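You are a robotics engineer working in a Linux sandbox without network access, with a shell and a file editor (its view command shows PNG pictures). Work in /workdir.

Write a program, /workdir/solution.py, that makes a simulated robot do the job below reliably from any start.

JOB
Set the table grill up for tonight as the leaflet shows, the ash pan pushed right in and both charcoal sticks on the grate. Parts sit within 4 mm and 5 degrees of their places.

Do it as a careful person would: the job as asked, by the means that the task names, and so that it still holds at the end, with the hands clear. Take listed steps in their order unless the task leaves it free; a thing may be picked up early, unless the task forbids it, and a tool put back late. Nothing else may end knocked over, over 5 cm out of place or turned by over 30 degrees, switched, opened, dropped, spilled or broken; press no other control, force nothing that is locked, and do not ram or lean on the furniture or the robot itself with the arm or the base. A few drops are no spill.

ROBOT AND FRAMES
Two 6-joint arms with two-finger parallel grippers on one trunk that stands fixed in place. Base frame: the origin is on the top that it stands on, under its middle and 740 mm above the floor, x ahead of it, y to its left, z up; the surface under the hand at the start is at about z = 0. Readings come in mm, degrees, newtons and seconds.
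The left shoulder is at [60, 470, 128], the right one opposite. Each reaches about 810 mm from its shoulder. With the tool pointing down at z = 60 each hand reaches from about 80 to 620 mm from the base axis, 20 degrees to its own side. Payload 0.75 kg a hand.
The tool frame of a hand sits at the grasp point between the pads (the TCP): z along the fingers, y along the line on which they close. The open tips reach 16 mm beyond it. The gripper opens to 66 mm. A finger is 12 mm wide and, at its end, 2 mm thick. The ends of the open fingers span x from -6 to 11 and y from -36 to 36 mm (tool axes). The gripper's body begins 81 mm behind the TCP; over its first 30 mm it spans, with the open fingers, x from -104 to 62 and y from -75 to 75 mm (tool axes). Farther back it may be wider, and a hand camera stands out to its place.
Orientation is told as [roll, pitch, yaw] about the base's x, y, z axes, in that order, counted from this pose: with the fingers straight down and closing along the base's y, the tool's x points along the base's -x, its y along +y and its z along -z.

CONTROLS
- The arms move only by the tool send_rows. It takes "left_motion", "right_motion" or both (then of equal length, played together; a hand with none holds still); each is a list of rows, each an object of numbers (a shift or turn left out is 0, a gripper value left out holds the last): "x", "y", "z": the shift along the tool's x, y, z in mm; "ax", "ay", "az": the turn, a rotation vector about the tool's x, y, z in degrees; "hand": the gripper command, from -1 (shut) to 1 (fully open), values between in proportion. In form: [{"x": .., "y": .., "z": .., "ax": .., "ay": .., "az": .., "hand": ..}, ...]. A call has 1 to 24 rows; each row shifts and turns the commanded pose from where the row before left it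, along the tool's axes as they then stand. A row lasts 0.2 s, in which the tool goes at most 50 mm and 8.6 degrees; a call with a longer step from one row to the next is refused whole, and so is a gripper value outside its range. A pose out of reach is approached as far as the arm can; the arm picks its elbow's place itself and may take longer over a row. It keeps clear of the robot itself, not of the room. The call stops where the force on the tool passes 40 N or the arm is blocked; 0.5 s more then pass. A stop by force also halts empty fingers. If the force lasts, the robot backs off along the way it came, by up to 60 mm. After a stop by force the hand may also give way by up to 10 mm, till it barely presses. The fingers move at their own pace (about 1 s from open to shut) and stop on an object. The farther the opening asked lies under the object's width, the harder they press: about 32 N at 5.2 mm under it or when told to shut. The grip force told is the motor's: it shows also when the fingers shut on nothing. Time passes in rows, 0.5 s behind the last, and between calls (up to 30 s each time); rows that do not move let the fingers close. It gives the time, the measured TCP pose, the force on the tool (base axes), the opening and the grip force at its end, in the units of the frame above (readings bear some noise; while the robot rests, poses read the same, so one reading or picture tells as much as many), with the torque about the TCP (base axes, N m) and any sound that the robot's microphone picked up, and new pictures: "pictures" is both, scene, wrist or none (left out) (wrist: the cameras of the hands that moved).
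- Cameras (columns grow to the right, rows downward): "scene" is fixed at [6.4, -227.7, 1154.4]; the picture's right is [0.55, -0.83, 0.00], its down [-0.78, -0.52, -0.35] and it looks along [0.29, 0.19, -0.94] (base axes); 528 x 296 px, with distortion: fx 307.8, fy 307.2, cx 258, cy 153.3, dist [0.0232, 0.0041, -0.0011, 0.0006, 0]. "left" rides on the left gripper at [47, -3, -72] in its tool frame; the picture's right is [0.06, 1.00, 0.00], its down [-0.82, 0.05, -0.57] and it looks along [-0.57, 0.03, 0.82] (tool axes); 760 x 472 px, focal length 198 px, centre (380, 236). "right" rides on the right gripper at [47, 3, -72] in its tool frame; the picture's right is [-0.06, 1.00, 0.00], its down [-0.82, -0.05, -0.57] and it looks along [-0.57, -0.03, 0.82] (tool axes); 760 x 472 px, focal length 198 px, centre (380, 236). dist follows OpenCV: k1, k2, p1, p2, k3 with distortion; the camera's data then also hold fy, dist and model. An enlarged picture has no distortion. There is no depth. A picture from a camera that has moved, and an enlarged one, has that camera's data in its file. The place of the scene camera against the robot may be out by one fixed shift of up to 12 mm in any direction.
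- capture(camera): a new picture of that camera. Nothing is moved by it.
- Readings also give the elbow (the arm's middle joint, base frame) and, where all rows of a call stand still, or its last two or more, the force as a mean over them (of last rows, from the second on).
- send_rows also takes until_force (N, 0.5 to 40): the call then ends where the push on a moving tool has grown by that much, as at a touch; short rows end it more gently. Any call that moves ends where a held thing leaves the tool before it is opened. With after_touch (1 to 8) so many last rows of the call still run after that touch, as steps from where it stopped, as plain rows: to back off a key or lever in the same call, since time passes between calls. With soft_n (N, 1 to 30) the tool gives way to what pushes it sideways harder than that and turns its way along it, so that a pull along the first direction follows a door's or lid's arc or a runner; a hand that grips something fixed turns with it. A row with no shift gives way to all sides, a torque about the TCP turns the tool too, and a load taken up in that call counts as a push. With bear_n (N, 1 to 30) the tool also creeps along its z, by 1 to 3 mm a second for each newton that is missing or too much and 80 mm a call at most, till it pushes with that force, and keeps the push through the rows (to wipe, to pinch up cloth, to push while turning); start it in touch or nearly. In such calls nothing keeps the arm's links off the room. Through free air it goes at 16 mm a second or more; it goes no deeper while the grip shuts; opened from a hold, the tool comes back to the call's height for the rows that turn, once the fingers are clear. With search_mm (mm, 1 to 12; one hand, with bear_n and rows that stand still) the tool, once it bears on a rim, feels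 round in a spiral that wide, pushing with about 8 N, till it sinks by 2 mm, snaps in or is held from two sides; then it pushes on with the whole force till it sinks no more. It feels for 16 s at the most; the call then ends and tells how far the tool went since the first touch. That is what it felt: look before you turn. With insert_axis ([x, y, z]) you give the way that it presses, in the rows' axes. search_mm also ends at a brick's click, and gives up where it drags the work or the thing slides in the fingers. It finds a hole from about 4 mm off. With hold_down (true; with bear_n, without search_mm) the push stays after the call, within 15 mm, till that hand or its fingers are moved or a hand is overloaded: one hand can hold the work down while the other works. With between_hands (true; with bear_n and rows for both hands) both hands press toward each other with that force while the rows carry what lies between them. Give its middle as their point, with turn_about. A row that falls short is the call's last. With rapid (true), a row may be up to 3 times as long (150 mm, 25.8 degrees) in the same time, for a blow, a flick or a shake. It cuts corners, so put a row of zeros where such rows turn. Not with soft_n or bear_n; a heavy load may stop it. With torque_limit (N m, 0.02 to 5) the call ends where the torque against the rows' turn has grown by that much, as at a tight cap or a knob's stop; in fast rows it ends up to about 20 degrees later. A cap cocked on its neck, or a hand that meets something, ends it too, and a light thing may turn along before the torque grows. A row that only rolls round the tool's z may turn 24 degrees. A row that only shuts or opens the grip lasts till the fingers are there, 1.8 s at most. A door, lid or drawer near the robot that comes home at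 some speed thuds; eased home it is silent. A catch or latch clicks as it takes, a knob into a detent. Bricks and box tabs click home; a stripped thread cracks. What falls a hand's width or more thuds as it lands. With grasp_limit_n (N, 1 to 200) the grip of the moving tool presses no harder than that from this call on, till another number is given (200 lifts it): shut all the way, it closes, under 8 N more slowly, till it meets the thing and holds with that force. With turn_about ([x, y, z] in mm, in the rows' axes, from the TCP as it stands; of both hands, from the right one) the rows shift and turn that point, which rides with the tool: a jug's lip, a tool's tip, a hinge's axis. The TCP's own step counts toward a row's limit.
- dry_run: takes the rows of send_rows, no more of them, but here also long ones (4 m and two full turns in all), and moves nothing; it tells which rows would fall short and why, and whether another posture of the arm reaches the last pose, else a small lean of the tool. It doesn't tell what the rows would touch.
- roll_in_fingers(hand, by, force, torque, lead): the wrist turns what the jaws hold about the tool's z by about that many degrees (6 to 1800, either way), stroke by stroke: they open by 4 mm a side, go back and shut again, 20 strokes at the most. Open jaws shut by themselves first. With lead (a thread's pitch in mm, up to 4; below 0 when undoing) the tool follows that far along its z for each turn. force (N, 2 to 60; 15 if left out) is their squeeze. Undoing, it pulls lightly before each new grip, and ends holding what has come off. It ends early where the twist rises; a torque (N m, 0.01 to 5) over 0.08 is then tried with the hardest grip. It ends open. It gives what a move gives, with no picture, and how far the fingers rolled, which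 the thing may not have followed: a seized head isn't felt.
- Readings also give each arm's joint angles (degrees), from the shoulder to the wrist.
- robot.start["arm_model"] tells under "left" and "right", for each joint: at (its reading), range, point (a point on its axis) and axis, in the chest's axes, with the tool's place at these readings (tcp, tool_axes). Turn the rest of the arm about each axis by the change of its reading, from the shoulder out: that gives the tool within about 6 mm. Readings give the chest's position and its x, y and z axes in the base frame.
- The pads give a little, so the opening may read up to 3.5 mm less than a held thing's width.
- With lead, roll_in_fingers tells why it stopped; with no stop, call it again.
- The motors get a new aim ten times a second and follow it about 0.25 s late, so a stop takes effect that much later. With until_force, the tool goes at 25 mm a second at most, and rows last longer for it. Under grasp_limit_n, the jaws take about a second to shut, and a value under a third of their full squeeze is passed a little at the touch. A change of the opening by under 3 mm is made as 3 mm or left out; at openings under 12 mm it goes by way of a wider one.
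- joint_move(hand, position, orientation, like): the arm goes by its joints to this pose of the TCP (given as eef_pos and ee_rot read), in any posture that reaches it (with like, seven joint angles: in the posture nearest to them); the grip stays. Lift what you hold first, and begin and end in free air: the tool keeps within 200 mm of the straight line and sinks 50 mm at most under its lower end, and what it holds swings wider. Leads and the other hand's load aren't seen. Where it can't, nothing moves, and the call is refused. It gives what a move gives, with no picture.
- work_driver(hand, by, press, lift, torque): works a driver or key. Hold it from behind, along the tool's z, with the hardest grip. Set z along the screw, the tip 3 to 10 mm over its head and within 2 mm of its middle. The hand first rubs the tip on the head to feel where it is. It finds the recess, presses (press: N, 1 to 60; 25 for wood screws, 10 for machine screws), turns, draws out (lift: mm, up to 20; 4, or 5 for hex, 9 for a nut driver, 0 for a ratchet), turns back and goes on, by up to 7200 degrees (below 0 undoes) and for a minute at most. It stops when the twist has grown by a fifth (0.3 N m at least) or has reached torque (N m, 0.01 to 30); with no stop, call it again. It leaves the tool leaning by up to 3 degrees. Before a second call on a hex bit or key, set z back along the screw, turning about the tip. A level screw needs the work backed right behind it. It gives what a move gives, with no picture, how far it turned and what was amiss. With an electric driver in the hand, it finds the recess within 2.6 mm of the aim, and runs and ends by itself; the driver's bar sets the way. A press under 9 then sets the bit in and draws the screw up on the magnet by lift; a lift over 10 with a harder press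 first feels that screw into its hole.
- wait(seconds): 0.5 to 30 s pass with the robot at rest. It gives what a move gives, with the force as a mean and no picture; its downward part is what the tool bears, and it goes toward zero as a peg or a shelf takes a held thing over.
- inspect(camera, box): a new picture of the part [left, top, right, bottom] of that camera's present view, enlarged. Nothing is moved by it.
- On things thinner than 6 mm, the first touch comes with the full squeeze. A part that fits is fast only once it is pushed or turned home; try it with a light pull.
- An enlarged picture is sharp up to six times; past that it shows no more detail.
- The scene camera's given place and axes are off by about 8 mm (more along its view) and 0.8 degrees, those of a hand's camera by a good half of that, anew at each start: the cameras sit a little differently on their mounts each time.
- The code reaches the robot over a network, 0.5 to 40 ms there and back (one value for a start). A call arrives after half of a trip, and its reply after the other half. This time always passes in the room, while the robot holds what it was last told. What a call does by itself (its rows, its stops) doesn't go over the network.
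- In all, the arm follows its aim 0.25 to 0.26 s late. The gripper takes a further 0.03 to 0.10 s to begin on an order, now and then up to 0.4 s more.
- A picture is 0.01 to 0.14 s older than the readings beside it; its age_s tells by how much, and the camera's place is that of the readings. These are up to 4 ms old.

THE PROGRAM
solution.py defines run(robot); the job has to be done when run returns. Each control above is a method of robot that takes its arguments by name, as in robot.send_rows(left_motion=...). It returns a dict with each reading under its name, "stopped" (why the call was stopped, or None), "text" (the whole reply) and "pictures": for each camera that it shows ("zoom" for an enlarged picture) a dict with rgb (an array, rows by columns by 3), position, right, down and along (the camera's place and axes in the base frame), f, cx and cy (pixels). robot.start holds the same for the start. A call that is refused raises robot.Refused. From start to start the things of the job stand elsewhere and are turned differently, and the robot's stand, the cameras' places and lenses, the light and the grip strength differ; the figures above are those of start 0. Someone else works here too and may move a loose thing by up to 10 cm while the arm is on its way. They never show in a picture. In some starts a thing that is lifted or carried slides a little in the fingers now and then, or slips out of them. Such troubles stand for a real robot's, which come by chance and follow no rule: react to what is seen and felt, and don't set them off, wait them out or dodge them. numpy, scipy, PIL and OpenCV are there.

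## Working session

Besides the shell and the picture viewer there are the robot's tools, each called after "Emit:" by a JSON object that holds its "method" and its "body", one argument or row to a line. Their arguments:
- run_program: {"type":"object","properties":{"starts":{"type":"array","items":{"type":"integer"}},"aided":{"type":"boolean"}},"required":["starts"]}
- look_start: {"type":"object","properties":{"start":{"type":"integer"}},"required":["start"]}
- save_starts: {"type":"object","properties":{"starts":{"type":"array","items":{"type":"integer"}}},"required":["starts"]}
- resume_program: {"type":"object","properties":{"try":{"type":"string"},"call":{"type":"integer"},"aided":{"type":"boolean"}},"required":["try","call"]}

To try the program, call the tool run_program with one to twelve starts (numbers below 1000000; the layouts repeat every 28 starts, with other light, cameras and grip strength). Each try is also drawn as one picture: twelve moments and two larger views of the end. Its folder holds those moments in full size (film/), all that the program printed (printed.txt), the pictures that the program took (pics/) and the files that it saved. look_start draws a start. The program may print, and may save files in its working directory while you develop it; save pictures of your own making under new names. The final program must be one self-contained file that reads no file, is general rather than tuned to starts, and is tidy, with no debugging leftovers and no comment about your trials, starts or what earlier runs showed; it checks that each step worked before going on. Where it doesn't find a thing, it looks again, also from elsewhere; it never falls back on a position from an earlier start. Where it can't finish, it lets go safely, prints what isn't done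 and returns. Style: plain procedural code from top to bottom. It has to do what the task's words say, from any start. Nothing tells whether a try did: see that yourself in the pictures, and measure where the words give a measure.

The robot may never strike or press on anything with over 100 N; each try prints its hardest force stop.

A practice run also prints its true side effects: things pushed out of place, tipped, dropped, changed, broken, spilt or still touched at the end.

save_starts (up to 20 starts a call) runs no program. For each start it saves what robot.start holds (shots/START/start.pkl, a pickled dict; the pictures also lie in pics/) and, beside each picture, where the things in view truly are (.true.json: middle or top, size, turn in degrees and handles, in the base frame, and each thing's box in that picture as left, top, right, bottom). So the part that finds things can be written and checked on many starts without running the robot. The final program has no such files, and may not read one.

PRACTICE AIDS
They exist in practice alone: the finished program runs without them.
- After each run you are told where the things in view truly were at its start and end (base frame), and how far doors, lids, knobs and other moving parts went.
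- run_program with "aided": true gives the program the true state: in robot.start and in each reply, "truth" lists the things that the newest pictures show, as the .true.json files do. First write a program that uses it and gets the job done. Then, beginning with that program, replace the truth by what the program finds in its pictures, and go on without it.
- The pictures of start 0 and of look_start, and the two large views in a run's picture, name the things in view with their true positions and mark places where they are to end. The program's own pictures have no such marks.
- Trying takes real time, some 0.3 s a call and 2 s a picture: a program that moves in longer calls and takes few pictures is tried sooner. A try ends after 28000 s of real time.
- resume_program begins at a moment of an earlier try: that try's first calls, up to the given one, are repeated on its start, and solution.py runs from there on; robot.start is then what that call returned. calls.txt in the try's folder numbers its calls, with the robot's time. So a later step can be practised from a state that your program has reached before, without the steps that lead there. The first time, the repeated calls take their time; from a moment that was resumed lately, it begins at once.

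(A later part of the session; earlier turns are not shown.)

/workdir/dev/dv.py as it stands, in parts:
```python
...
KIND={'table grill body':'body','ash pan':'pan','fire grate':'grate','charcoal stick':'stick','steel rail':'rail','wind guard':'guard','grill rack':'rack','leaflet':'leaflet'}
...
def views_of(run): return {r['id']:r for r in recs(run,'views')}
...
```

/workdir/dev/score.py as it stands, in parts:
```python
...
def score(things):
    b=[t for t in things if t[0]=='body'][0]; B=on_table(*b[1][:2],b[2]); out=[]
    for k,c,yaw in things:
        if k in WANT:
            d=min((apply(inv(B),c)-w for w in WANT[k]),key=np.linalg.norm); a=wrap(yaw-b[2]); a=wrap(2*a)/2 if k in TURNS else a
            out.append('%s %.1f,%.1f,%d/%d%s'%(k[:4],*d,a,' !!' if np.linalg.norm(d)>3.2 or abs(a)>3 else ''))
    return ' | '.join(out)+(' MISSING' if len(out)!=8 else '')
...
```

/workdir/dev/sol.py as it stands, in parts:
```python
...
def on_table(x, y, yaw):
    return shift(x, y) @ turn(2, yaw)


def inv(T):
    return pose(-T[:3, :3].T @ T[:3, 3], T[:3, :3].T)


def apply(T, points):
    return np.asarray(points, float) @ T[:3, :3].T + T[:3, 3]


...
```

Emit:
{"method": "run_program", "body": {
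  "starts": [300,301,302,303,304,305,306,307,308,318],
  "aided": false
}}

```text
start 300: the program ran to its end; ended at 829 s after 504 calls; force stops 0; side effects: none; picture: runs/033_start300/film.png
truly, at the start (base frame, mm): table grill body middle [320.0, -54.0, 73.0], turned -6.0 degrees; ash pan middle [222.0, -344.0, 17.0], turned -87.0 degrees; fire grate middle [437.0, 233.0, 20.0], turned -97.0 degrees; charcoal stick middle [97.0, -119.0, 16.0], turned -78.0 degrees; steel rail middle [447.0, -319.0, 7.0], turned 92.0 degrees; charcoal stick middle [263.0, -512.0, 16.0], turned 145.0 degrees; steel rail middle [383.0, -369.0, 7.0], turned -78.0 degrees; wind guard middle [580.0, -235.0, 30.0], turned -100.0 degrees; grill rack middle [225.0, 243.0, 12.0], turned 53.0 degrees; leaflet middle [629.0, 330.0, 133.0], turned -90.0 degrees
truly, at the end (base frame, mm): table grill body middle [320.0, -54.0, 73.0], turned -6.0 degrees; ash pan middle [317.0, -85.0, 45.0], turned -6.0 degrees; fire grate middle [323.0, -54.0, 78.0], turned 175.0 degrees; charcoal stick middle [268.0, -48.0, 82.0], turned 174.0 degrees; steel rail middle [324.0, -17.0, 124.0], turned -6.0 degrees; charcoal stick middle [377.0, -60.0, 82.0], turned -6.0 degrees; steel rail middle [317.0, -91.0, 124.0], turned -6.0 degrees; wind guard middle [325.0, -11.0, 155.0], turned -5.0 degrees; grill rack middle [316.0, -88.0, 131.0], turned -6.0 degrees
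The grill is set up.

start 301: the program ran to its end; ended at 943 s after 532 calls; force stops 2, the hardest at 40 N; side effects: none; picture: runs/033_start301/film.png
truly, at the start (base frame, mm): table grill body middle [490.0, -132.0, 73.0], turned -168.0 degrees; ash pan middle [260.0, -405.0, 17.0], turned -72.0 degrees; fire grate middle [442.0, 177.0, 20.0], turned -86.0 degrees; charcoal stick middle [212.0, -205.0, 16.0], turned -90.0 degrees; steel rail middle [223.0, -48.0, 7.0], turned -158.0 degrees; charcoal stick middle [377.0, -583.0, 16.0], turned -81.0 degrees; steel rail middle [406.0, -397.0, 7.0], turned -86.0 degrees; wind guard middle [539.0, -402.0, 30.0], turned -76.0 degrees; grill rack middle [204.0, 165.0, 12.0], turned 47.0 degrees; leaflet middle [627.0, 287.0, 133.0], turned -90.0 degrees
truly, at the end (base frame, mm): table grill body middle [426.0, -152.0, 73.0], turned -172.0 degrees; ash pan middle [423.0, -120.0, 45.0], turned -172.0 degrees; fire grate middle [426.0, -152.0, 78.0], turned 8.0 degrees; charcoal stick middle [371.0, -160.0, 82.0], turned -171.0 degrees; steel rail middle [432.0, -188.0, 124.0], turned -172.0 degrees; charcoal stick middle [482.0, -145.0, 82.0], turned 8.0 degrees; steel rail middle [422.0, -114.0, 124.0], turned 8.0 degrees; wind guard middle [433.0, -194.0, 155.0], turned -172.0 degrees; grill rack middle [422.0, -120.0, 131.0], turned -172.0 degrees
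Trying again: the right arm was stopped in row 4 (right hand): the force on the tool passed its limit at 40 N (the readings are from after the stop).
Trying again: the right arm was stopped in row 6 (right hand): the force on the tool passed its limit at 40 N (the readings are from after the stop).
The grill is set up.

start 302: the program ran to its end; ended at 1480 s after 845 calls; force stops 2, the hardest at 40 N; side effects: none; picture: runs/033_start302/film.png
truly, at the start (base frame, mm): table grill body middle [475.0, 102.0, 73.0], turned 83.0 degrees; ash pan middle [156.0, -202.0, 17.0], turned -104.0 degrees; fire grate middle [397.0, 369.0, 20.0], turned 90.0 degrees; charcoal stick middle [110.0, 31.0, 16.0], turned -125.0 degrees; steel rail middle [284.0, -175.0, 7.0], turned 96.0 degrees; charcoal stick middle [343.0, -373.0, 16.0], turned 148.0 degrees; steel rail middle [421.0, -172.0, 7.0], turned -87.0 degrees; wind guard middle [515.0, -190.0, 30.0], turned -101.0 degrees; grill rack middle [169.0, 275.0, 12.0], turned -57.0 degrees; leaflet middle [566.0, 467.0, 133.0], turned -88.0 degrees
truly, at the end (base frame, mm): table grill body middle [347.0, -26.0, 73.0], turned 24.0 degrees; ash pan middle [361.0, -54.0, 45.0], turned 24.0 degrees; fire grate middle [349.0, -25.0, 78.0], turned 24.0 degrees; charcoal stick middle [295.0, -49.0, 82.0], turned -156.0 degrees; steel rail middle [332.0, 8.0, 124.0], turned 24.0 degrees; charcoal stick middle [399.0, -2.0, 82.0], turned 24.0 degrees; steel rail middle [363.0, -60.0, 124.0], turned 24.0 degrees; wind guard middle [329.0, 13.0, 155.0], turned 24.0 degrees; grill rack middle [360.0, -57.0, 131.0], turned 24.0 degrees; leaflet middle [566.0, 467.0, 133.0], turned -88.0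 degrees
Trying again: the rail 1 is not where it should be.
Trying again: the right arm was stopped in row 3 (right hand): the held thing left the tool.
Trying again: the stick 1 is out of its seat.
The grill is set up.

start 303: the program ran to its end; ended at 940 s after 549 calls; force stops 0; side effects: none; picture: runs/033_start303/film.png
truly, at the start (base frame, mm): table grill body middle [220.0, -21.0, 73.0], turned 23.0 degrees; ash pan middle [240.0, -403.0, 17.0], turned -100.0 degrees; fire grate middle [481.0, 227.0, 20.0], turned -87.0 degrees; charcoal stick middle [246.0, -281.0, 16.0], turned -68.0 degrees; steel rail middle [607.0, -118.0, 7.0], turned -37.0 degrees; charcoal stick middle [200.0, -550.0, 16.0], turned 14.0 degrees; steel rail middle [413.0, -273.0, 7.0], turned -88.0 degrees; wind guard middle [626.0, -372.0, 30.0], turned -106.0 degrees; grill rack middle [222.0, 281.0, 12.0], turned 171.0 degrees; leaflet middle [669.0, 272.0, 133.0], turned -88.0 degrees
truly, at the end (base frame, mm): table grill body middle [220.0, -21.0, 73.0], turned 23.0 degrees; ash pan middle [234.0, -50.0, 45.0], turned 23.0 degrees; fire grate middle [217.0, -21.0, 78.0], turned -157.0 degrees; charcoal stick middle [166.0, -43.0, 82.0], turned 23.0 degrees; steel rail middle [235.0, -56.0, 124.0], turned 23.0 degrees; charcoal stick middle [270.0, 2.0, 82.0], turned -157.0 degrees; steel rail middle [205.0, 13.0, 124.0], turned -157.0 degrees; wind guard middle [203.0, 18.0, 155.0], turned 23.0 degrees; grill rack middle [233.0, -51.0, 131.0], turned 23.0 degrees
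Trying again: the stick 1 is not where it should be.
The grill is set up.

start 304: the program ran to its end; ended at 865 s after 457 calls; force stops 0; side effects: none; picture: runs/033_start304/film.png
truly, at the start (base frame, mm): table grill body middle [222.0, -29.0, 73.0], turned 98.0 degrees; ash pan middle [274.0, -391.0, 17.0], turned -96.0 degrees; fire grate middle [510.0, 151.0, 20.0], turned -92.0 degrees; charcoal stick middle [295.0, -221.0, 16.0], turned -95.0 degrees; steel rail middle [243.0, -608.0, 7.0], turned -169.0 degrees; charcoal stick middle [469.0, -519.0, 16.0], turned -132.0 degrees; steel rail middle [648.0, -301.0, 7.0], turned 120.0 degrees; wind guard middle [469.0, -304.0, 30.0], turned -76.0 degrees; grill rack middle [206.0, 277.0, 12.0], turned -142.0 degrees
truly, at the end (base frame, mm): table grill body middle [174.0, -55.0, 73.0], turned 71.0 degrees; ash pan middle [204.0, -64.0, 45.0], turned 71.0 degrees; fire grate middle [173.0, -55.0, 78.0], turned -109.0 degrees; charcoal stick middle [155.0, -107.0, 82.0], turned -109.0 degrees; steel rail middle [138.0, -42.0, 124.0], turned -109.0 degrees; charcoal stick middle [192.0, -2.0, 82.0], turned -109.0 degrees; steel rail middle [209.0, -67.0, 124.0], turned -109.0 degrees; wind guard middle [132.0, -41.0, 155.0], turned 71.0 degrees; grill rack middle [204.0, -67.0, 131.0], turned 71.0 degrees
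Trying again: the grate is not where it should be.
The grill is set up.

start 305: the program ran to its end; ended at 896 s after 507 calls; force stops 0; side effects: none; picture: runs/033_start305/film.png
truly, at the start (base frame, mm): table grill body middle [438.0, 214.0, 73.0], turned -170.0 degrees; ash pan middle [194.0, -93.0, 17.0], turned -94.0 degrees; fire grate middle [242.0, 485.0, 20.0], turned 96.0 degrees; charcoal stick middle [203.0, 32.0, 16.0], turned -107.0 degrees; steel rail middle [414.0, -35.0, 7.0], turned -93.0 degrees; charcoal stick middle [305.0, -283.0, 16.0], turned 42.0 degrees; steel rail middle [324.0, -95.0, 7.0], turned 97.0 degrees; wind guard middle [508.0, -64.0, 30.0], turned -100.0 degrees; grill rack middle [92.0, 216.0, 12.0], turned -33.0 degrees; leaflet middle [572.0, 598.0, 133.0], turned -91.0 degrees
truly, at the end (base frame, mm): table grill body middle [438.0, 214.0, 73.0], turned -170.0 degrees; ash pan middle [432.0, 245.0, 45.0], turned -170.0 degrees; fire grate middle [438.0, 214.0, 78.0], turned 10.0 degrees; charcoal stick middle [384.0, 204.0, 82.0], turned -170.0 degrees; steel rail middle [432.0, 250.0, 124.0], turned 10.0 degrees; charcoal stick middle [495.0, 222.0, 82.0], turned -170.0 degrees; steel rail middle [445.0, 177.0, 124.0], turned -170.0 degrees; wind guard middle [446.0, 171.0, 155.0], turned -170.0 degrees; grill rack middle [432.0, 246.0, 131.0], turned -170.0 degrees; leaflet middle [572.0, 598.0, 133.0], turned -91.0 degrees
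Trying again: the guard is not where it should be.
The grill is set up.

start 306: the program ran to its end; ended at 988 s after 550 calls; force stops 0; side effects: none; picture: runs/033_start306/film.png
truly, at the start (base frame, mm): table grill body middle [374.0, -89.0, 73.0], turned -28.0 degrees; ash pan middle [274.0, -395.0, 17.0], turned -93.0 degrees; fire grate middle [467.0, 227.0, 20.0], turned -104.0 degrees; charcoal stick middle [379.0, -270.0, 16.0], turned 91.0 degrees; steel rail middle [471.0, -385.0, 7.0], turned -88.0 degrees; charcoal stick middle [335.0, -501.0, 16.0], turned 80.0 degrees; steel rail middle [611.0, -131.0, 7.0], turned 112.0 degrees; wind guard middle [545.0, -385.0, 30.0], turned -93.0 degrees; grill rack middle [258.0, 261.0, 12.0], turned -2.0 degrees; leaflet middle [667.0, 279.0, 133.0], turned -88.0 degrees
truly, at the end (base frame, mm): table grill body middle [374.0, -89.0, 73.0], turned -28.0 degrees; ash pan middle [359.0, -117.0, 45.0], turned -28.0 degrees; fire grate middle [374.0, -89.0, 78.0], turned 151.0 degrees; charcoal stick middle [325.0, -63.0, 82.0], turned 152.0 degrees; steel rail middle [356.0, -121.0, 124.0], turned 152.0 degrees; charcoal stick middle [423.0, -115.0, 82.0], turned 151.0 degrees; steel rail middle [392.0, -56.0, 124.0], turned -29.0 degrees; wind guard middle [395.0, -50.0, 155.0], turned -28.0 degrees; grill rack middle [359.0, -118.0, 131.0], turned -29.0 degrees
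Trying again: the grate is not where it should be.
The grill is set up.

start 307: the program ran to its end; ended at 795 s after 471 calls; force stops 0; side effects: none; picture: runs/033_start307/film.png
truly, at the start (base frame, mm): table grill body middle [395.0, -59.0, 73.0], turned -4.0 degrees; ash pan middle [290.0, -394.0, 17.0], turned -88.0 degrees; fire grate middle [501.0, 235.0, 20.0], turned -88.0 degrees; charcoal stick middle [232.0, -191.0, 16.0], turned -69.0 degrees; steel rail middle [426.0, -447.0, 7.0], turned -102.0 degrees; charcoal stick middle [202.0, -574.0, 16.0], turned 82.0 degrees; steel rail middle [641.0, -245.0, 7.0], turned 107.0 degrees; wind guard middle [526.0, -409.0, 30.0], turned -94.0 degrees; grill rack middle [296.0, 266.0, 12.0], turned -140.0 degrees; leaflet middle [679.0, 280.0, 133.0], turned -90.0 degrees
truly, at the end (base frame, mm): table grill body middle [395.0, -59.0, 73.0], turned -4.0 degrees; ash pan middle [392.0, -90.0, 45.0], turned -4.0 degrees; fire grate middle [394.0, -59.0, 78.0], turned 176.0 degrees; charcoal stick middle [338.0, -55.0, 82.0], turned -4.0 degrees; steel rail middle [397.0, -22.0, 124.0], turned 176.0 degrees; charcoal stick middle [452.0, -62.0, 82.0], turned -4.0 degrees; steel rail middle [392.0, -95.0, 124.0], turned 176.0 degrees; wind guard middle [399.0, -14.0, 155.0], turned -4.0 degrees; grill rack middle [391.0, -91.0, 131.0], turned -4.0 degrees
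The grill is set up.

start 308: the program ran to its end; ended at 1074 s after 605 calls; force stops 0; side effects: none; picture: runs/033_start308/film.png
truly, at the start (base frame, mm): table grill body middle [182.0, 87.0, 73.0], turned -92.0 degrees; ash pan middle [132.0, -275.0, 17.0], turned 145.0 degrees; fire grate middle [491.0, 63.0, 20.0], turned -159.0 degrees; charcoal stick middle [224.0, -108.0, 16.0], turned -104.0 degrees; steel rail middle [324.0, -89.0, 7.0], turned 103.0 degrees; charcoal stick middle [251.0, -451.0, 16.0], turned -154.0 degrees; steel rail middle [397.0, -183.0, 7.0], turned -82.0 degrees; wind guard middle [519.0, -202.0, 30.0], turned -63.0 degrees; grill rack middle [264.0, 373.0, 12.0], turned -124.0 degrees; leaflet middle [586.0, 434.0, 133.0], turned -82.0 degrees
truly, at the end (base frame, mm): table grill body middle [230.0, 70.0, 73.0], turned -118.0 degrees; ash pan middle [202.0, 83.0, 45.0], turned -118.0 degrees; fire grate middle [230.0, 70.0, 78.0], turned -118.0 degrees; charcoal stick middle [203.0, 21.0, 82.0], turned -119.0 degrees; steel rail middle [263.0, 52.0, 124.0], turned 62.0 degrees; charcoal stick middle [256.0, 118.0, 82.0], turned -118.0 degrees; steel rail middle [198.0, 86.0, 124.0], turned -118.0 degrees; wind guard middle [269.0, 49.0, 155.0], turned -118.0 degrees; grill rack middle [202.0, 87.0, 131.0], turned -118.0 degrees; leaflet middle [586.0, 434.0, 133.0], turned -82.0 degrees
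Trying again: the right arm was stopped in row 8 (right hand): the held thing left the tool.
Trying again: the rack is not where it should be.
The grill is set up.

start 318: the program ran to its end; ended at 867 s after 525 calls; force stops 0; side effects: none; picture: runs/033_start318/film.png
truly, at the start (base frame, mm): table grill body middle [344.0, 89.0, 73.0], turned -86.0 degrees; ash pan middle [190.0, -228.0, 17.0], turned -89.0 degrees; fire grate middle [352.0, 437.0, 20.0], turned 168.0 degrees; charcoal stick middle [163.0, -32.0, 16.0], turned -78.0 degrees; steel rail middle [304.0, -214.0, 7.0], turned -83.0 degrees; charcoal stick middle [62.0, -121.0, 16.0], turned 15.0 degrees; steel rail middle [416.0, -175.0, 7.0], turned -92.0 degrees; wind guard middle [532.0, -113.0, 30.0], turned -75.0 degrees; grill rack middle [114.0, 206.0, 12.0], turned -83.0 degrees; leaflet middle [579.0, 480.0, 133.0], turned -90.0 degrees
truly, at the end (base frame, mm): table grill body middle [312.0, 104.0, 73.0], turned -103.0 degrees; ash pan middle [281.0, 110.0, 45.0], turned -103.0 degrees; fire grate middle [312.0, 104.0, 78.0], turned 77.0 degrees; charcoal stick middle [325.0, 159.0, 82.0], turned -103.0 degrees; steel rail middle [349.0, 96.0, 124.0], turned -103.0 degrees; charcoal stick middle [300.0, 48.0, 82.0], turned -103.0 degrees; steel rail middle [276.0, 113.0, 124.0], turned -103.0 degrees; wind guard middle [355.0, 95.0, 155.0], turned -103.0 degrees; grill rack middle [280.0, 110.0, 131.0], turned -102.0 degrees; leaflet middle [579.0, 480.0, 133.0], turned -90.0 degrees
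The grill is set up.
```

```bash
cd /workdir; ls runs/033_start300; grep -l "truly" -r runs/033_start300 | head; cat dev/score.py; grep -h -B6 -A3 "STOP" runs/033_start301/log.txt | cut -c1-260
```

```text
calls.txt
drives.pkl
end.pkl
film
film.png
fits.pkl
log.txt
pics
printed.txt
solution.py
views.pkl
runs/033_start300/solution.py
# score.py RUNPREFIX : true end offsets from the seats, in the body's frame
from dv import *
import glob,os
np.set_printoptions(precision=1,suppress=True,linewidth=220)
WANT={'pan':[(0,-30.4,45)],'grate':[(0,0,78)],'stick':[(56,0,82),(-56,0,82)],'rail':[(0,37,124),(0,-37,124)],'guard':[(0,43.4,155)],'rack':[(0,-34,131)]}
def score(things):
    b=[t for t in things if t[0]=='body'][0]; B=on_table(*b[1][:2],b[2]); out=[]
    for k,c,yaw in things:
        if k in WANT:
            d=min((apply(inv(B),c)-w for w in WANT[k]),key=np.linalg.norm); a=wrap(yaw-b[2]); a=wrap(2*a)/2 if k in TURNS else a
            out.append('%s %.1f,%.1f,%d/%d%s'%(k[:4],*d,a,' !!' if np.linalg.norm(d)>3.2 or abs(a)>3 else ''))
    return ' | '.join(out)+(' MISSING' if len(out)!=8 else '')
if __name__=='__main__':
  for run in sorted(glob.glob('/workdir/runs/%s*'%sys.argv[1])):
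    end=pickle.load(open(run+'/end.pkl','rb'))[1]
    V=list(recs(os.path.basename(run),'views'))[-1]['truth']
    end=max((end or [],V or []),key=len)
    print(run[-3:],score([(KIND[t['name']],t['centre'],t['yaw']) for t in end if t['name'] in KIND]))
171 t354 observe grate #44 0.77/0.71/586 [-0.1  0.3 -0.   0.  -0.  -0.1]
172 t356 ease [-0.3  0.7 -0.6 -0.   0.2  0. ] [1.  0.9 4.5]
173 t357 ease [ 0.2  0.1  0.2 -0.  -0.1  0.1] [ -9.7 -15.9   1. ]
174 t358 observe grate #45 0.65/0.41/467 [-0.1  0.2 -0.1  0.1 -0.2  0. ]
175 t359 shut grate [ 0.  -0.2 -0.1] 7.8
178 t363 load grate #46 0.61/0.44/494 [-0.4 -2.5 -0.3 -0.2  0.2  0.1]
179 t365 STOP stopped in row 4 (right hand): the force on the tool passed its limit at 40 N (the readings are from after the stop); the commanded pose is now the measured one time: 364.9 | left_eef_pos: [254.0, 492.1, 332.1] | left_ee_rot: [-2.6, -1.8, 0.5] | 
179 t365 TROUBLE the right arm was stopped in row 4 (right hand): the force on the tool passed its limit at 40 N (the readings are from after the stop)
182 t371 observe body #47 0.93/0.92/392 [ 1.1 -0.6  0.3  0.3 -0.2  0. ]
185 t378 STOP stopped in row 6 (right hand): the force on the tool passed its limit at 40 N (the readings are from after the stop); the commanded pose is now the measured one time: 378.5 | left_eef_pos: [254.9, 493.1, 331.9] | left_ee_rot: [-2.6, -1.6, 0.0] | 
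185 t378 TROUBLE the right arm was stopped in row 6 (right hand): the force on the tool passed its limit at 40 N (the readings are from after the stop)
189 t386 observe body #48 0.91/0.90/353 [-1.9  0.3  0.5  0.2  0.3  0.5]
196 t403 load grate #49 0.58/0.40/494 [-0.  -0.1 -0.1 -0.1  0.1 -0.1]
```

```bash
cd /workdir; grep -h -B8 -A3 -E "STOP|TROUBLE" runs/033_start302/log.txt | cut -c1-260
```

```text
57 t168 observe pan #19 0.85/0.64/133 [ 0.4  0.5 -0.1  0.  -0.  -0.2]
58 t170 shut pan [0.1 0.1 0.2] 13.3
61 t173 load pan #20 0.78/0.60/93 [-0.3 -0.7  0.1 -0.3 -0.   0. ]
64 t178 load pan #21 0.82/0.60/93 [-0.2 -0.4  0.2 -0.1  0.   0.1]
66 t182 ease [-0.2  0.4 -0.8 -0.1  0.1  0.1] [0.  2.3 7.1]
71 t187 observe pan #22 0.85/0.73/162 [ 0.2  0.1 -0.7  0.6 -0.1 -0.2]
71 t187 aside rail 1 ('right', (0, 0), array([ 0.,  0., -1.]), array([ 430.5, -308.8]))
75 t198 observe rail 1 #23 0.13/0.09/103 [-2.7 -0.8 -0.4  0.   0.1  0.6]
75 t198 TROUBLE the rail 1 is not where it should be
100 t256 observe body #25 0.91/0.89/542 [-0.4 -1.3 -0.4 -0.6  0.1  0.1]
100 t256 observe body #27 0.93/0.90/687 [ 0.9  0.4  0.  -0.2 -0.2 -0. ]
100 t256 observe body #26 0.95/0.92/652 [ 0.8 -1.   1.3 -0.3 -0.1  0. ]
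--
170 t381 ease [ -2.9  -1.1 -11.5  -0.7   0.9   0.1] [ 1.3 -0.4 14.7]
175 t386 observe guard #52 0.88/0.87/181 [-1.4  2.9  0.9  0.2  0.1  0.6]
179 t398 observe body #53 0.87/0.76/227 [-1.1  0.4 -0.4 -0.1  0.1 -0.1]
181 t401 observe body #54 0.84/0.72/182 [-0.1  0.1 -0.1  0.1  0.1 -0.1]
182 t402 ease [ 0.7 -0.4 -0.6  0.  -0.2 -0.4] [2.  1.8 6.3]
183 t404 ease [ 0.7 -0.1 -0.2  0.1 -0.1  0.2] [2.  2.2 4.9]
184 t404 observe body #55 0.86/0.76/127 [ 0.1 -0.1  0.2  0.  -0.   0. ]
185 t406 shut body [-0.   0.9 -0.4] 21.8
186 t407 STOP stopped in row 4 (right hand): the force on the tool passed its limit at 40 N (the readings are from after the stop); the commanded pose is now the measured one time: 406.7 | left_eef_pos: [244.2, 496.5, 327.9] | left_ee_rot: [-1.4, 0.7, -0.8] | 
192 t412 observe body #56 0.88/0.73/224 [-0.  -0.  -0.4 -0.   0.1 -0. ]
192 t412 towed [100.5  94.6   0.    0.1  -0.   -2.4] [-0.4 -0.9  0.   0.   0.   0.2]
192 t412 tow plan 12 [479.1  99.5] 82 [270. -50.] 60
197 t425 observe body #57 0.84/0.79/552 [ 0.4  0.3 -0.1 -0.2 -0.   0. ]
199 t428 observe body #58 0.86/0.78/408 [-0.5  0.4  0.3  0.1  0.1 -0.1]
201 t430 ease [-0.7  1.1  1.9  0.2  0.1 -0.2] [3.3 3.9 5.5]
202 t431 ease [-0.1  0.  -0.   0.1 -0.2  0.1] [2.8 2.9 5. ]
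203 t432 observe body #59 0.81/0.76/313 [ 0.2 -0.3 -0.1 -0.1  0.  -0. ]
204 t433 shut body [-0.3  0.2 -0.3] 21.8
205 t434 STOP stopped in row 4 (right hand): the force on the tool passed its limit at 40 N (the readings are from after the stop); the commanded pose is now the measured one time: 434.3 | left_eef_pos: [244.2, 496.5, 327.9] | left_ee_rot: [-1.4, 0.7, -0.7] | 
211 t440 observe body #60 0.86/0.82/444 [ 0.  -0.  -0.1 -0.2  0.  -0. ]
211 t440 towed [100.6  95.    0.    0.1   0.1  -2.3] [-1.  -1.4  0.   0.   0.   0.1]
211 t440 tow plan 22 [477.8  98.7] 82 [270. -50.] 60
--
524 t921 plan rail 1 right [ 0.  0. -1.]
528 t932 observe rail 1 #130 0.98/0.97/103 [ 2.  -0.1  0.9  0.   0.  -0. ]
528 t932 observe rail 2 #130 0.97/0.95/99 [ 2.3  0.3 -1.4 -0.4  0.1 -0. ]
530 t934 observe rail 1 #131 0.98/0.97/100 [ 0.3 -0.1  0.   0.   0.   0. ]
531 t936 ease [ 0.8  0.2 -0.2  0.  -0.1 -0. ] [1.8 0.  4.6]
532 t937 ease [-1.4  0.   0.4  0.  -0.1 -0.1] [1.6 0.3 4.1]
533 t938 observe rail 1 #132 0.96/0.93/95 [ 0.   0.2 -0.8 -0.   0.   0. ]
534 t939 shut rail 1 [-1.2  0.2  0.3] 13.3
535 t941 STOP stopped in row 3 (right hand): the held thing left the tool; the commanded pose is now the measured one time: 940.6 | left_eef_pos: [241.7, 496.6, 328.1] | left_ee_rot: [-1.6, 1.1, -0.9] | left_ft_force: [-0.2, -0.1, 0.5] | left_ft_torque: [0.0, 
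535 t941 TROUBLE the right arm was stopped in row 3 (right hand): the held thing left the tool
561 t1002 observe body #141 0.84/0.75/750 [ 0.2  0.3 -0.5  0.2 -0.2 -0.1]
561 t1002 observe body #136 0.95/0.93/591 [ 0.4  0.2 -1.1  0.1 -0.2  0.1]
561 t1002 observe body #138 0.89/0.88/523 [ 0.1 -1.4  0.7 -0.2 -0.  -0.1]
--
566 t1027 vantage right [ 60.1 -25.7  92.6   1.1  83.7  37. ] 1.72 [-271. -120.  402.]
568 t1033 anchor body #145 0.88/0.85/736 [-0.3  0.2  0.5 -0.1 -0.1  0. ]
568 t1033 observe stick 1 #144 0.86/0.55/373 [ 4.7  0.7  0.2 -0.3 -0.8 -0. ]
568 t1033 sits stick 1 [-4.7 -0.7 -0.2  0.3  0.8  0. ] [4.7 0.6] 0.86
568 t1033 vantage right [ 72.6  25.7  35.6 -13.7 110.8 119.7] 1.42 [-122.   83.  375.]
570 t1039 anchor body #146 0.85/0.80/596 [-0.2  0.2  0.3  0.  -0.1 -0. ]
570 t1039 observe stick 1 #144 0.83/0.63/564 [ 4.5  0.6  0.2 -0.2 -0.5 -0. ]
570 t1039 sits stick 1 [-4.5 -0.6 -0.2  0.2  0.5  0. ] [4.6 0.5] 0.83
570 t1039 TROUBLE the stick 1 is out of its seat
593 t1094 observe body #152 0.93/0.91/754 [-0.3 -0.4  0.8 -0.  -0.   0.1]
593 t1094 observe body #154 0.88/0.84/759 [ 0.6 -1.5 -0.7 -0.4 -0.3 -0.1]
593 t1094 observe body #150 0.97/0.95/590 [-0.7  0.2 -0.5  0.  -0.1  0.1]
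```

```bash
cd /workdir/dev; export OMP_NUM_THREADS=1 OPENBLAS_NUM_THREADS=1; cat > sc2.py <<'E'
# stdin: start then 9 x (x y z yaw) in the order body pan grate stick rail stick rail guard rack
from score import *
K='body pan grate stick rail stick rail guard rack'.split()
for line in sys.stdin:
    v=[float(x) for x in line.replace(';',' ').split()]
    if v: print(int(v[0]),score([(k,np.array(v[1+4*i:4+4*i]),v[4+4*i]) for i,k in enumerate(K)]))
E
python3 sc2.py <<'E'
300 320 -54 73 -6; 317 -85 45 -6; 323 -54 78 175; 268 -48 82 174; 324 -17 124 -6; 377 -60 82 -6; 317 -91 124 -6; 325 -11 155 -5; 316 -88 131 -6
301 426 -152 73 -172; 423 -120 45 -172; 426 -152 78 8; 371 -160 82 -171; 432 -188 124 -172; 482 -145 82 8; 422 -114 124 8; 433 -194 155 -172; 422 -120 131 -172
302 347 -26 73 24; 361 -54 45 24; 349 -25 78 24; 295 -49 82 -156; 332 8 124 24; 399 -2 82 24; 363 -60 124 24; 329 13 155 24; 360 -57 131 24
303 220 -21 73 23; 234 -50 45 23; 217 -21 78 -157; 166 -43 82 23; 235 -56 124 23; 270 2 82 -157; 205 13 124 -157; 203 18 155 23; 233 -51 131 23
304 174 -55 73 71; 204 -64 45 71; 173 -55 78 -109; 155 -107 82 -109; 138 -42 124 -109; 192 -2 82 -109; 209 -67 124 -109; 132 -41 155 71; 204 -67 131 71
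305 438 214 73 -170; 432 245 45 -170; 438 214 78 10; 384 204 82 -170; 432 250 124 10; 495 222 82 -170; 445 177 124 -170; 446 171 155 -170; 432 246 131 -170
306 374 -89 73 -28; 359 -117 45 -28; 374 -89 78 151; 325 -63 82 152; 356 -121 124 152; 423 -115 82 151; 392 -56 124 -29; 395 -50 155 -28; 359 -118 131 -29
307 395 -59 73 -4; 392 -90 45 -4; 394 -59 78 176; 338 -55 82 -4; 397 -22 124 176; 452 -62 82 -4; 392 -95 124 176; 399 -14 155 -4; 391 -91 131 -4
308 230 70 73 -118; 202 83 45 -118; 230 70 78 -118; 203 21 82 -119; 263 52 124 62; 256 118 82 -118; 198 86 124 -118; 269 49 155 -118; 202 87 131 -118
318 312 104 73 -103; 281 110 45 -103; 312 104 78 77; 325 159 82 -103; 349 96 124 -103; 300 48 82 -103; 276 113 124 -103; 355 95 155 -103; 280 110 131 -102
E
cd ..; grep -n -E "plan|TROUBLE|sits|down" runs/033_start302/log.txt | cut -c1-170 | sed -n 1,80p
```

```text
300 pan 0.3,-0.7,0/0 | grat 3.0,0.3,0/1 | stic 3.7,0.5,0/0 !! | rail 0.1,0.2,0/0 | stic 1.3,-0.0,0/0 | rail 0.9,-0.1,0/0 | guar 0.5,-0.1,0/1 | rack -0.4,-0.2,0/0
301 pan -1.5,-1.7,0/0 | grat 0.0,0.0,0/0 | stic -0.4,0.3,0/1 | rail -0.9,-0.5,0/0 | stic -0.4,0.9,0/0 | rail -1.3,-1.2,0/0 | guar -1.1,-0.8,0/0 | rack -0.5,1.8,0/0
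302 pan 1.4,-0.9,0/0 | grat 2.2,0.1,0/0 | stic -0.9,0.1,0/0 | rail 0.1,0.2,0/0 | stic 1.3,0.8,0/0 | rail 0.8,-0.6,0/0 | guar -0.6,-0.5,0/0 | rack -0.7,0.4,0/0
303 pan 1.6,-1.8,0/0 | grat -2.8,1.2,0/0 | stic -2.3,0.8,0/0 | rail 0.1,-1.1,0/0 | stic -1.0,1.6,0/0 | rail -0.5,0.2,0/0 | guar -0.4,-0.9,0/0 | rack 0.2,1.3,0/0
304 pan 1.3,-0.9,0/0 | grat -0.3,0.9,0/0 | stic 0.6,1.0,0/0 | rail 0.6,1.3,0/0 | stic -0.0,0.2,0/0 | rail 0.0,0.0,0/0 | guar -0.4,0.9,0/0 | rack -1.6,1.7,0/0
305 pan 0.5,-1.2,0/0 | grat 0.0,0.0,0/0 | stic -1.1,0.5,0/0 | rail -0.3,0.5,0/0 | stic -1.5,2.0,0/0 | rail -0.5,0.7,0/0 | guar -0.4,0.3,0/0 | rack 0.4,1.4,0/0
306 pan -0.1,-1.4,0/0 | grat -0.0,0.0,0/-1 | stic 0.5,-0.0,0/0 | rail -0.9,0.3,0/0 | stic -0.5,0.0,0/-1 | rail 0.4,0.6,0/-1 | guar 0.2,0.9,0/0 | rack 0.4,1.4,0/-1
307 pan -0.8,-0.7,0/0 | grat -1.0,-0.1,0/0 | stic -1.1,0.0,0/0 | rail -0.6,0.0,0/0 | stic 1.1,1.0,0/0 | rail -0.5,0.9,0/0 | guar 0.9,1.8,0/0 | rack -1.8,1.8,0/0
308 pan 1.7,-0.4,0/0 | grat 0.0,0.0,0/0 | stic -0.1,-0.8,0/-1 | rail 0.4,0.6,0/0 | stic 1.4,0.4,0/0 | rail 0.9,1.2,0/0 | guar 0.2,0.9,0/0 | rack -1.9,1.3,0/0
318 pan 1.1,-1.2,0/0 | grat 0.0,0.0,0/0 | stic -0.5,0.3,0/0 | rail -0.5,0.9,0/0 | stic 1.3,0.9,0/0 | rail -0.7,-0.1,0/0 | guar -0.9,0.5,0/0 | rack 1.4,1.5,0/1
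9:48 t124 tow plan 12 [479.8 101.7] 82 [270. -50.] 60
23:75 t198 TROUBLE the rail 1 is not where it should be
35:103 t276 tow plan 12 [480.6 102. ] 82 [270. -50.] 60
89:192 t412 tow plan 12 [479.1  99.5] 82 [270. -50.] 60
99:211 t440 tow plan 22 [477.8  98.7] 82 [270. -50.] 60
116:238 t478 tow plan 22 [456.6 102.6] 94 [270. -50.] 60
179:332 t622 tow plan 12 [479.6  61.5] 87 [330. -20.] 30
196:358 t666 tow plan 7 [406.4   2.7] 51 [330. -20.] 30
212:380 t699 plan pan right [ 0.   0.3 -0.9]
247:413 t754 down pan 0 [-1.3 -0.7  0.  -0.2  0.   0.2] -0.5
250:419 t760 sits pan [-1.2 -0.7  0.2 -0.2  0.2  0.3] [1.9 0.6] 0.85
251:419 t760 plan grate left [-0.  -0.3 -0.9]
277:453 t809 down grate 0 [-0.  -0.2 -0.7  0.1  0.1 -0.1] 1.0
280:459 t817 sits grate [-0.2 -0.6 -0.5  0.1 -0.1  0. ] [0.7 0.8] 0.79
281:459 t817 plan stick 1 right [ 0.   0.2 -1. ]
300:485 t864 down stick 1 0 [-0.9 -0.3  0.5 -0.2  0.2 -0. ] -0.3
303:491 t871 sits stick 1 [-1.6 -0.7  0.4  0.   0.2 -0.1] [1.8 0.5] 0.85
304:491 t871 plan stick 2 right [ 0.   0.3 -0.9]
326:518 t915 down stick 2 0 [ 0.4 -0.7  0.1 -0.1 -0.1  0.1] -0.0
329:524 t921 sits stick 2 [-2.1 -0.6  0.6  0.   0.4  0.3] [2.4 0.8] 0.84
330:524 t921 plan rail 1 right [ 0.  0. -1.]
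339:535 t941 TROUBLE the right arm was stopped in row 3 (right hand): the held thing left the tool
350:566 t1027 sits pan [-1.1 -0.1  0.7  0.3  0.1  0. ] [1.1 1.3] 0.83
352:566 t1027 sits grate [-3.2 -0.8  0.4  0.6  0.1  0.1] [3.5 1.1] 0.72
354:566 t1027 sits stick 1 [-4.3 -1.4  1.5  0.  -0.1 -0.1] [4.6 1.5] 0.87
358:568 t1033 sits stick 1 [-4.7 -0.7 -0.2  0.3  0.8  0. ] [4.7 0.6] 0.86
362:570 t1039 sits stick 1 [-4.5 -0.6 -0.2  0.2  0.5  0. ] [4.6 0.5] 0.83
363:570 t1039 TROUBLE the stick 1 is out of its seat
375:595 t1103 sits pan [-1.2  0.   1.3  0.5  0.2 -0. ] [1.2 2.1] 0.8
377:595 t1103 sits grate [-2.9 -0.2 -0.4  0.1 -0.1 -0. ] [3.1 0.7] 0.78
379:595 t1103 sits stick 2 [-2.1 -1.1  1.2  0.  -0.5  0.3] [2.8 1.4] 0.78
383:598 t1113 sits stick 1 [-4.5 -0.4  1.2  0.2  0.3  0. ] [4.5 1.5] 0.87
387:601 t1121 sits stick 1 [-4.4 -0.6 -0.5  0.3  0.4  0.1] [4.5 0.8] 0.83
391:603 t1126 sits stick 1 [-4.5 -0.7 -0.2  0.3  0.4  0. ] [4.6 0.5] 0.83
392:603 t1126 plan stick 1 right [ 0.  0. -1.]
412:628 t1155 down stick 1 0 [ 0.1 -0.1  0.6 -0.   0.3  0.1] -0.5
415:634 t1162 sits stick 1 [-0.1 -0.2  0.1  0.4  0.7 -0.2] [0.6 0.5] 0.87
416:634 t1162 plan rail 1 right [ 0.  0. -1.]
444:661 t1207 down rail 1 0 [-0.4  0.5 -0.3 -0.3  0.1  0.1] 0.6
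448:668 t1216 sits rail 1 [-0.9  1.   0.1  2.1 -0.1  0.1] [1.6 0.5] 0.9
449:668 t1216 plan rail 2 right [ 0.3  0.  -1. ]
477:700 t1271 down rail 2 0 [-0.9 -0.5 -0.3 -0.3  0.1 -0. ] 0.5
481:707 t1279 sits rail 2 [-0.6 -1.1 -0.6 -1.3 -0.1  0.2] [1.5 0.9] 0.9
482:707 t1279 plan guard right [ 0.5  0.  -0.9]
519:747 t1341 down guard 0 [ 0.2  0.5 -0.7  0.2  0.1  0.3] 1.0
523:754 t1350 sits guard [ 0.7  1.2 -0.3  1.   0.1 -0. ] [1.5 1. ] 0.86
535:778 t1392 plan rack right [ 0.   0.2 -1. ]
565:809 t1452 down rack 0 [-0.1 -0.4 -0.  -0.9 -0.3  0. ] 1.4
569:816 t1460 sits rack [ 0.3 -0.5  0.1 -0.5  0.1 -0.2] [1.  1.1] 0.72
573:819 t1474 sits pan [-1.2  0.2 -1.1 -0.   0.1  0.1] [1.4 1.2] 0.9
575:819 t1474 sits rail 1 [-0.5  0.4  0.   0.1  0.1 -0.1] [0.8 0.2] 0.77
577:819 t1474 sits rail 2 [-0.2 -0.4 -0.4 -0.   0.   0.2] [0.8 0.4] 0.91
579:819 t1474 sits guard [0.1 0.3 1.1 0.1 0.1 0.2] [0.7 1.3] 0.88
581:819 t1474 sits rack [ 0.6  0.1  0.3  0.1 -0.2 -0.2] [0.8 0.7] 0.88
```

```bash
cd /workdir/dev; export OMP_NUM_THREADS=1 OPENBLAS_NUM_THREADS=1; for r in 026 027 032; do python3 score.py $r | awk -F'|' '{print substr($1,1,4),$2,$3,$5}'; done; cat > z11.py <<'E'
from dv import *
import glob,os
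for run in sorted(sum((glob.glob('/workdir/runs/%s*'%a) for a in sys.argv[1:]),[])):
    run=os.path.basename(run); last=None
    for i,r in views_of(run).items():
        b=[t for t in r['truth'] or [] if KIND.get(t['name'])=='body']; p=[t for t in r['truth'] or [] if KIND.get(t['name'])=='grate']
        if b and p and abs(p[0]['centre'][2]-78)<2 and 'grate' in r['mounted']:
            c=apply(inv(on_table(*b[0]['centre'][:2],b[0]['yaw'])),p[0]['centre'])
            if last is not None and np.linalg.norm(c-last)>1.3: print(run,i,r['call'],last[:2],c[:2],r['mounted'][-1:],[a['holds'] for a in r['arms'].values()])
            last=c
E
python3 z11.py 026 027 032
```

```text
118   grat 0.9,0.4,0/0   stic -0.4,0.2,0/0   stic 0.8,-1.1,0/0 
135   grat -0.9,0.4,0/0   stic -0.9,-0.9,0/1   stic -1.2,-1.5,0/1 
138   grat 0.5,-0.9,0/-1   stic -0.1,-0.8,0/-1   stic -0.4,-0.5,0/0 
140   grat -2.2,-0.1,0/0   stic 0.1,0.8,0/0   stic -0.1,1.4,0/0 
142   grat 2.8,-1.5,0/1   stic 2.1,-1.6,0/1   stic 1.9,1.0,0/0 
143   grat 1.0,1.0,0/0   stic -0.0,2.0,0/0   stic -1.0,1.0,0/0 
148   grat 0.4,-0.9,0/0   stic -0.1,-0.3,0/0   stic -0.9,-0.1,0/0 
157   grat -0.5,-0.9,0/0   stic 0.8,-0.7,0/0   stic 0.9,-0.4,0/0 
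162   grat 0.6,-1.3,0/0   stic -0.1,0.0,0/-1   stic 1.0,-0.4,0/-1 
164   grat -1.3,-0.5,0/0   stic -0.8,-1.1,0/0   stic -0.1,-0.7,0/0 
169   grat -2.2,0.2,0/0   stic -1.5,0.5,0/0   stic 1.5,-0.5,0/0 
172   grat 0.0,-0.0,0/0   stic -0.1,-0.3,0/0   stic -0.1,1.3,0/0 
173   grat -0.9,1.8,0/0   stic -1.4,-0.4,0/0   stic -1.2,-1.0,0/0 
175   grat 1.0,0.2,0/-1   stic -0.1,0.3,0/0   stic -0.9,-0.5,0/0 
177   grat 2.2,1.7,0/0   stic 0.7,0.7,0/0   stic 0.3,-0.9,0/-1 
178   grat 3.1,-0.3,0/0   stic 2.6,-0.0,0/0   stic -1.7,0.2,0/0 
179   grat 1.0,2.0,0/0   stic -0.0,1.0,0/0   stic -1.0,-1.0,0/0 
180   grat -2.8,-0.4,0/0   stic -1.8,-0.3,0/0   stic 1.2,-0.5,0/0 
181   grat 1.0,0.0,0/0   stic 1.0,1.0,0/0   stic 0.0,-0.0,0/0 
182   grat -0.0,1.0,0/0   stic -1.0,1.0,0/1   stic 1.0,1.0,0/0 
183   grat 1.9,1.2,0/0   stic -0.8,-0.2,0/0   stic 1.9,-0.7,0/0 
184   grat -0.3,-2.0,0/0   stic 0.9,0.1,0/1   stic 0.9,-1.5,0/1 
186   grat -0.0,0.0,0/0   stic 0.3,-0.1,0/0   stic -0.2,-0.9,0/0 
187   grat -0.6,-1.3,0/0   stic 1.6,-0.5,0/0   stic 0.3,1.3,0/0 
188   grat 0.1,-1.0,0/0   stic 0.8,-0.8,0/0   stic -0.6,-1.2,0/0 
189   grat 0.2,1.0,0/0   stic 0.7,0.1,0/0   stic -0.6,0.9,0/0 
193   grat 2.3,1.6,0/0   stic 1.9,-0.0,0/0   stic 0.1,-0.3,0/0 
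195   grat -1.0,-0.1,0/0   stic -0.1,0.1,0/0   stic -0.9,0.8,0/0 
201   grat -0.5,0.9,0/0   stic -0.9,-1.3,0/0   stic -1.3,1.2,0/0 
206   grat -0.7,-1.2,0/0   stic -1.0,-1.9,0/0   stic 1.3,0.9,0/0 
026_start140 71 280 [-0.88 -0.47] [-2.24 -0.06] ['grate'] [None, None]
026_start142 112 397 [-0.16 -0.99] [ 2.81 -1.46] ['stick 1'] [None, None]
027_start169 51 184 [0. 0.] [-2.23  0.21] ['grate'] [None, None]
027_start177 59 233 [0.12 0.99] [2.23 1.74] ['grate'] [None, None]
027_start178 53 202 [0. 0.] [ 3.15 -0.3 ] ['grate'] [None, None]
027_start179 51 174 [-1.03  1.98] [0.96 2.02] ['grate'] [None, None]
027_start180 69 246 [-0.8  0.6] [-2.8  -0.39] ['grate'] [None, None]
032_start183 51 183 [-0.09  1.  ] [1.91 1.17] ['grate'] [None, None]
032_start193 49 169 [0.17 0.98] [2.32 1.62] ['grate'] [None, None]
```

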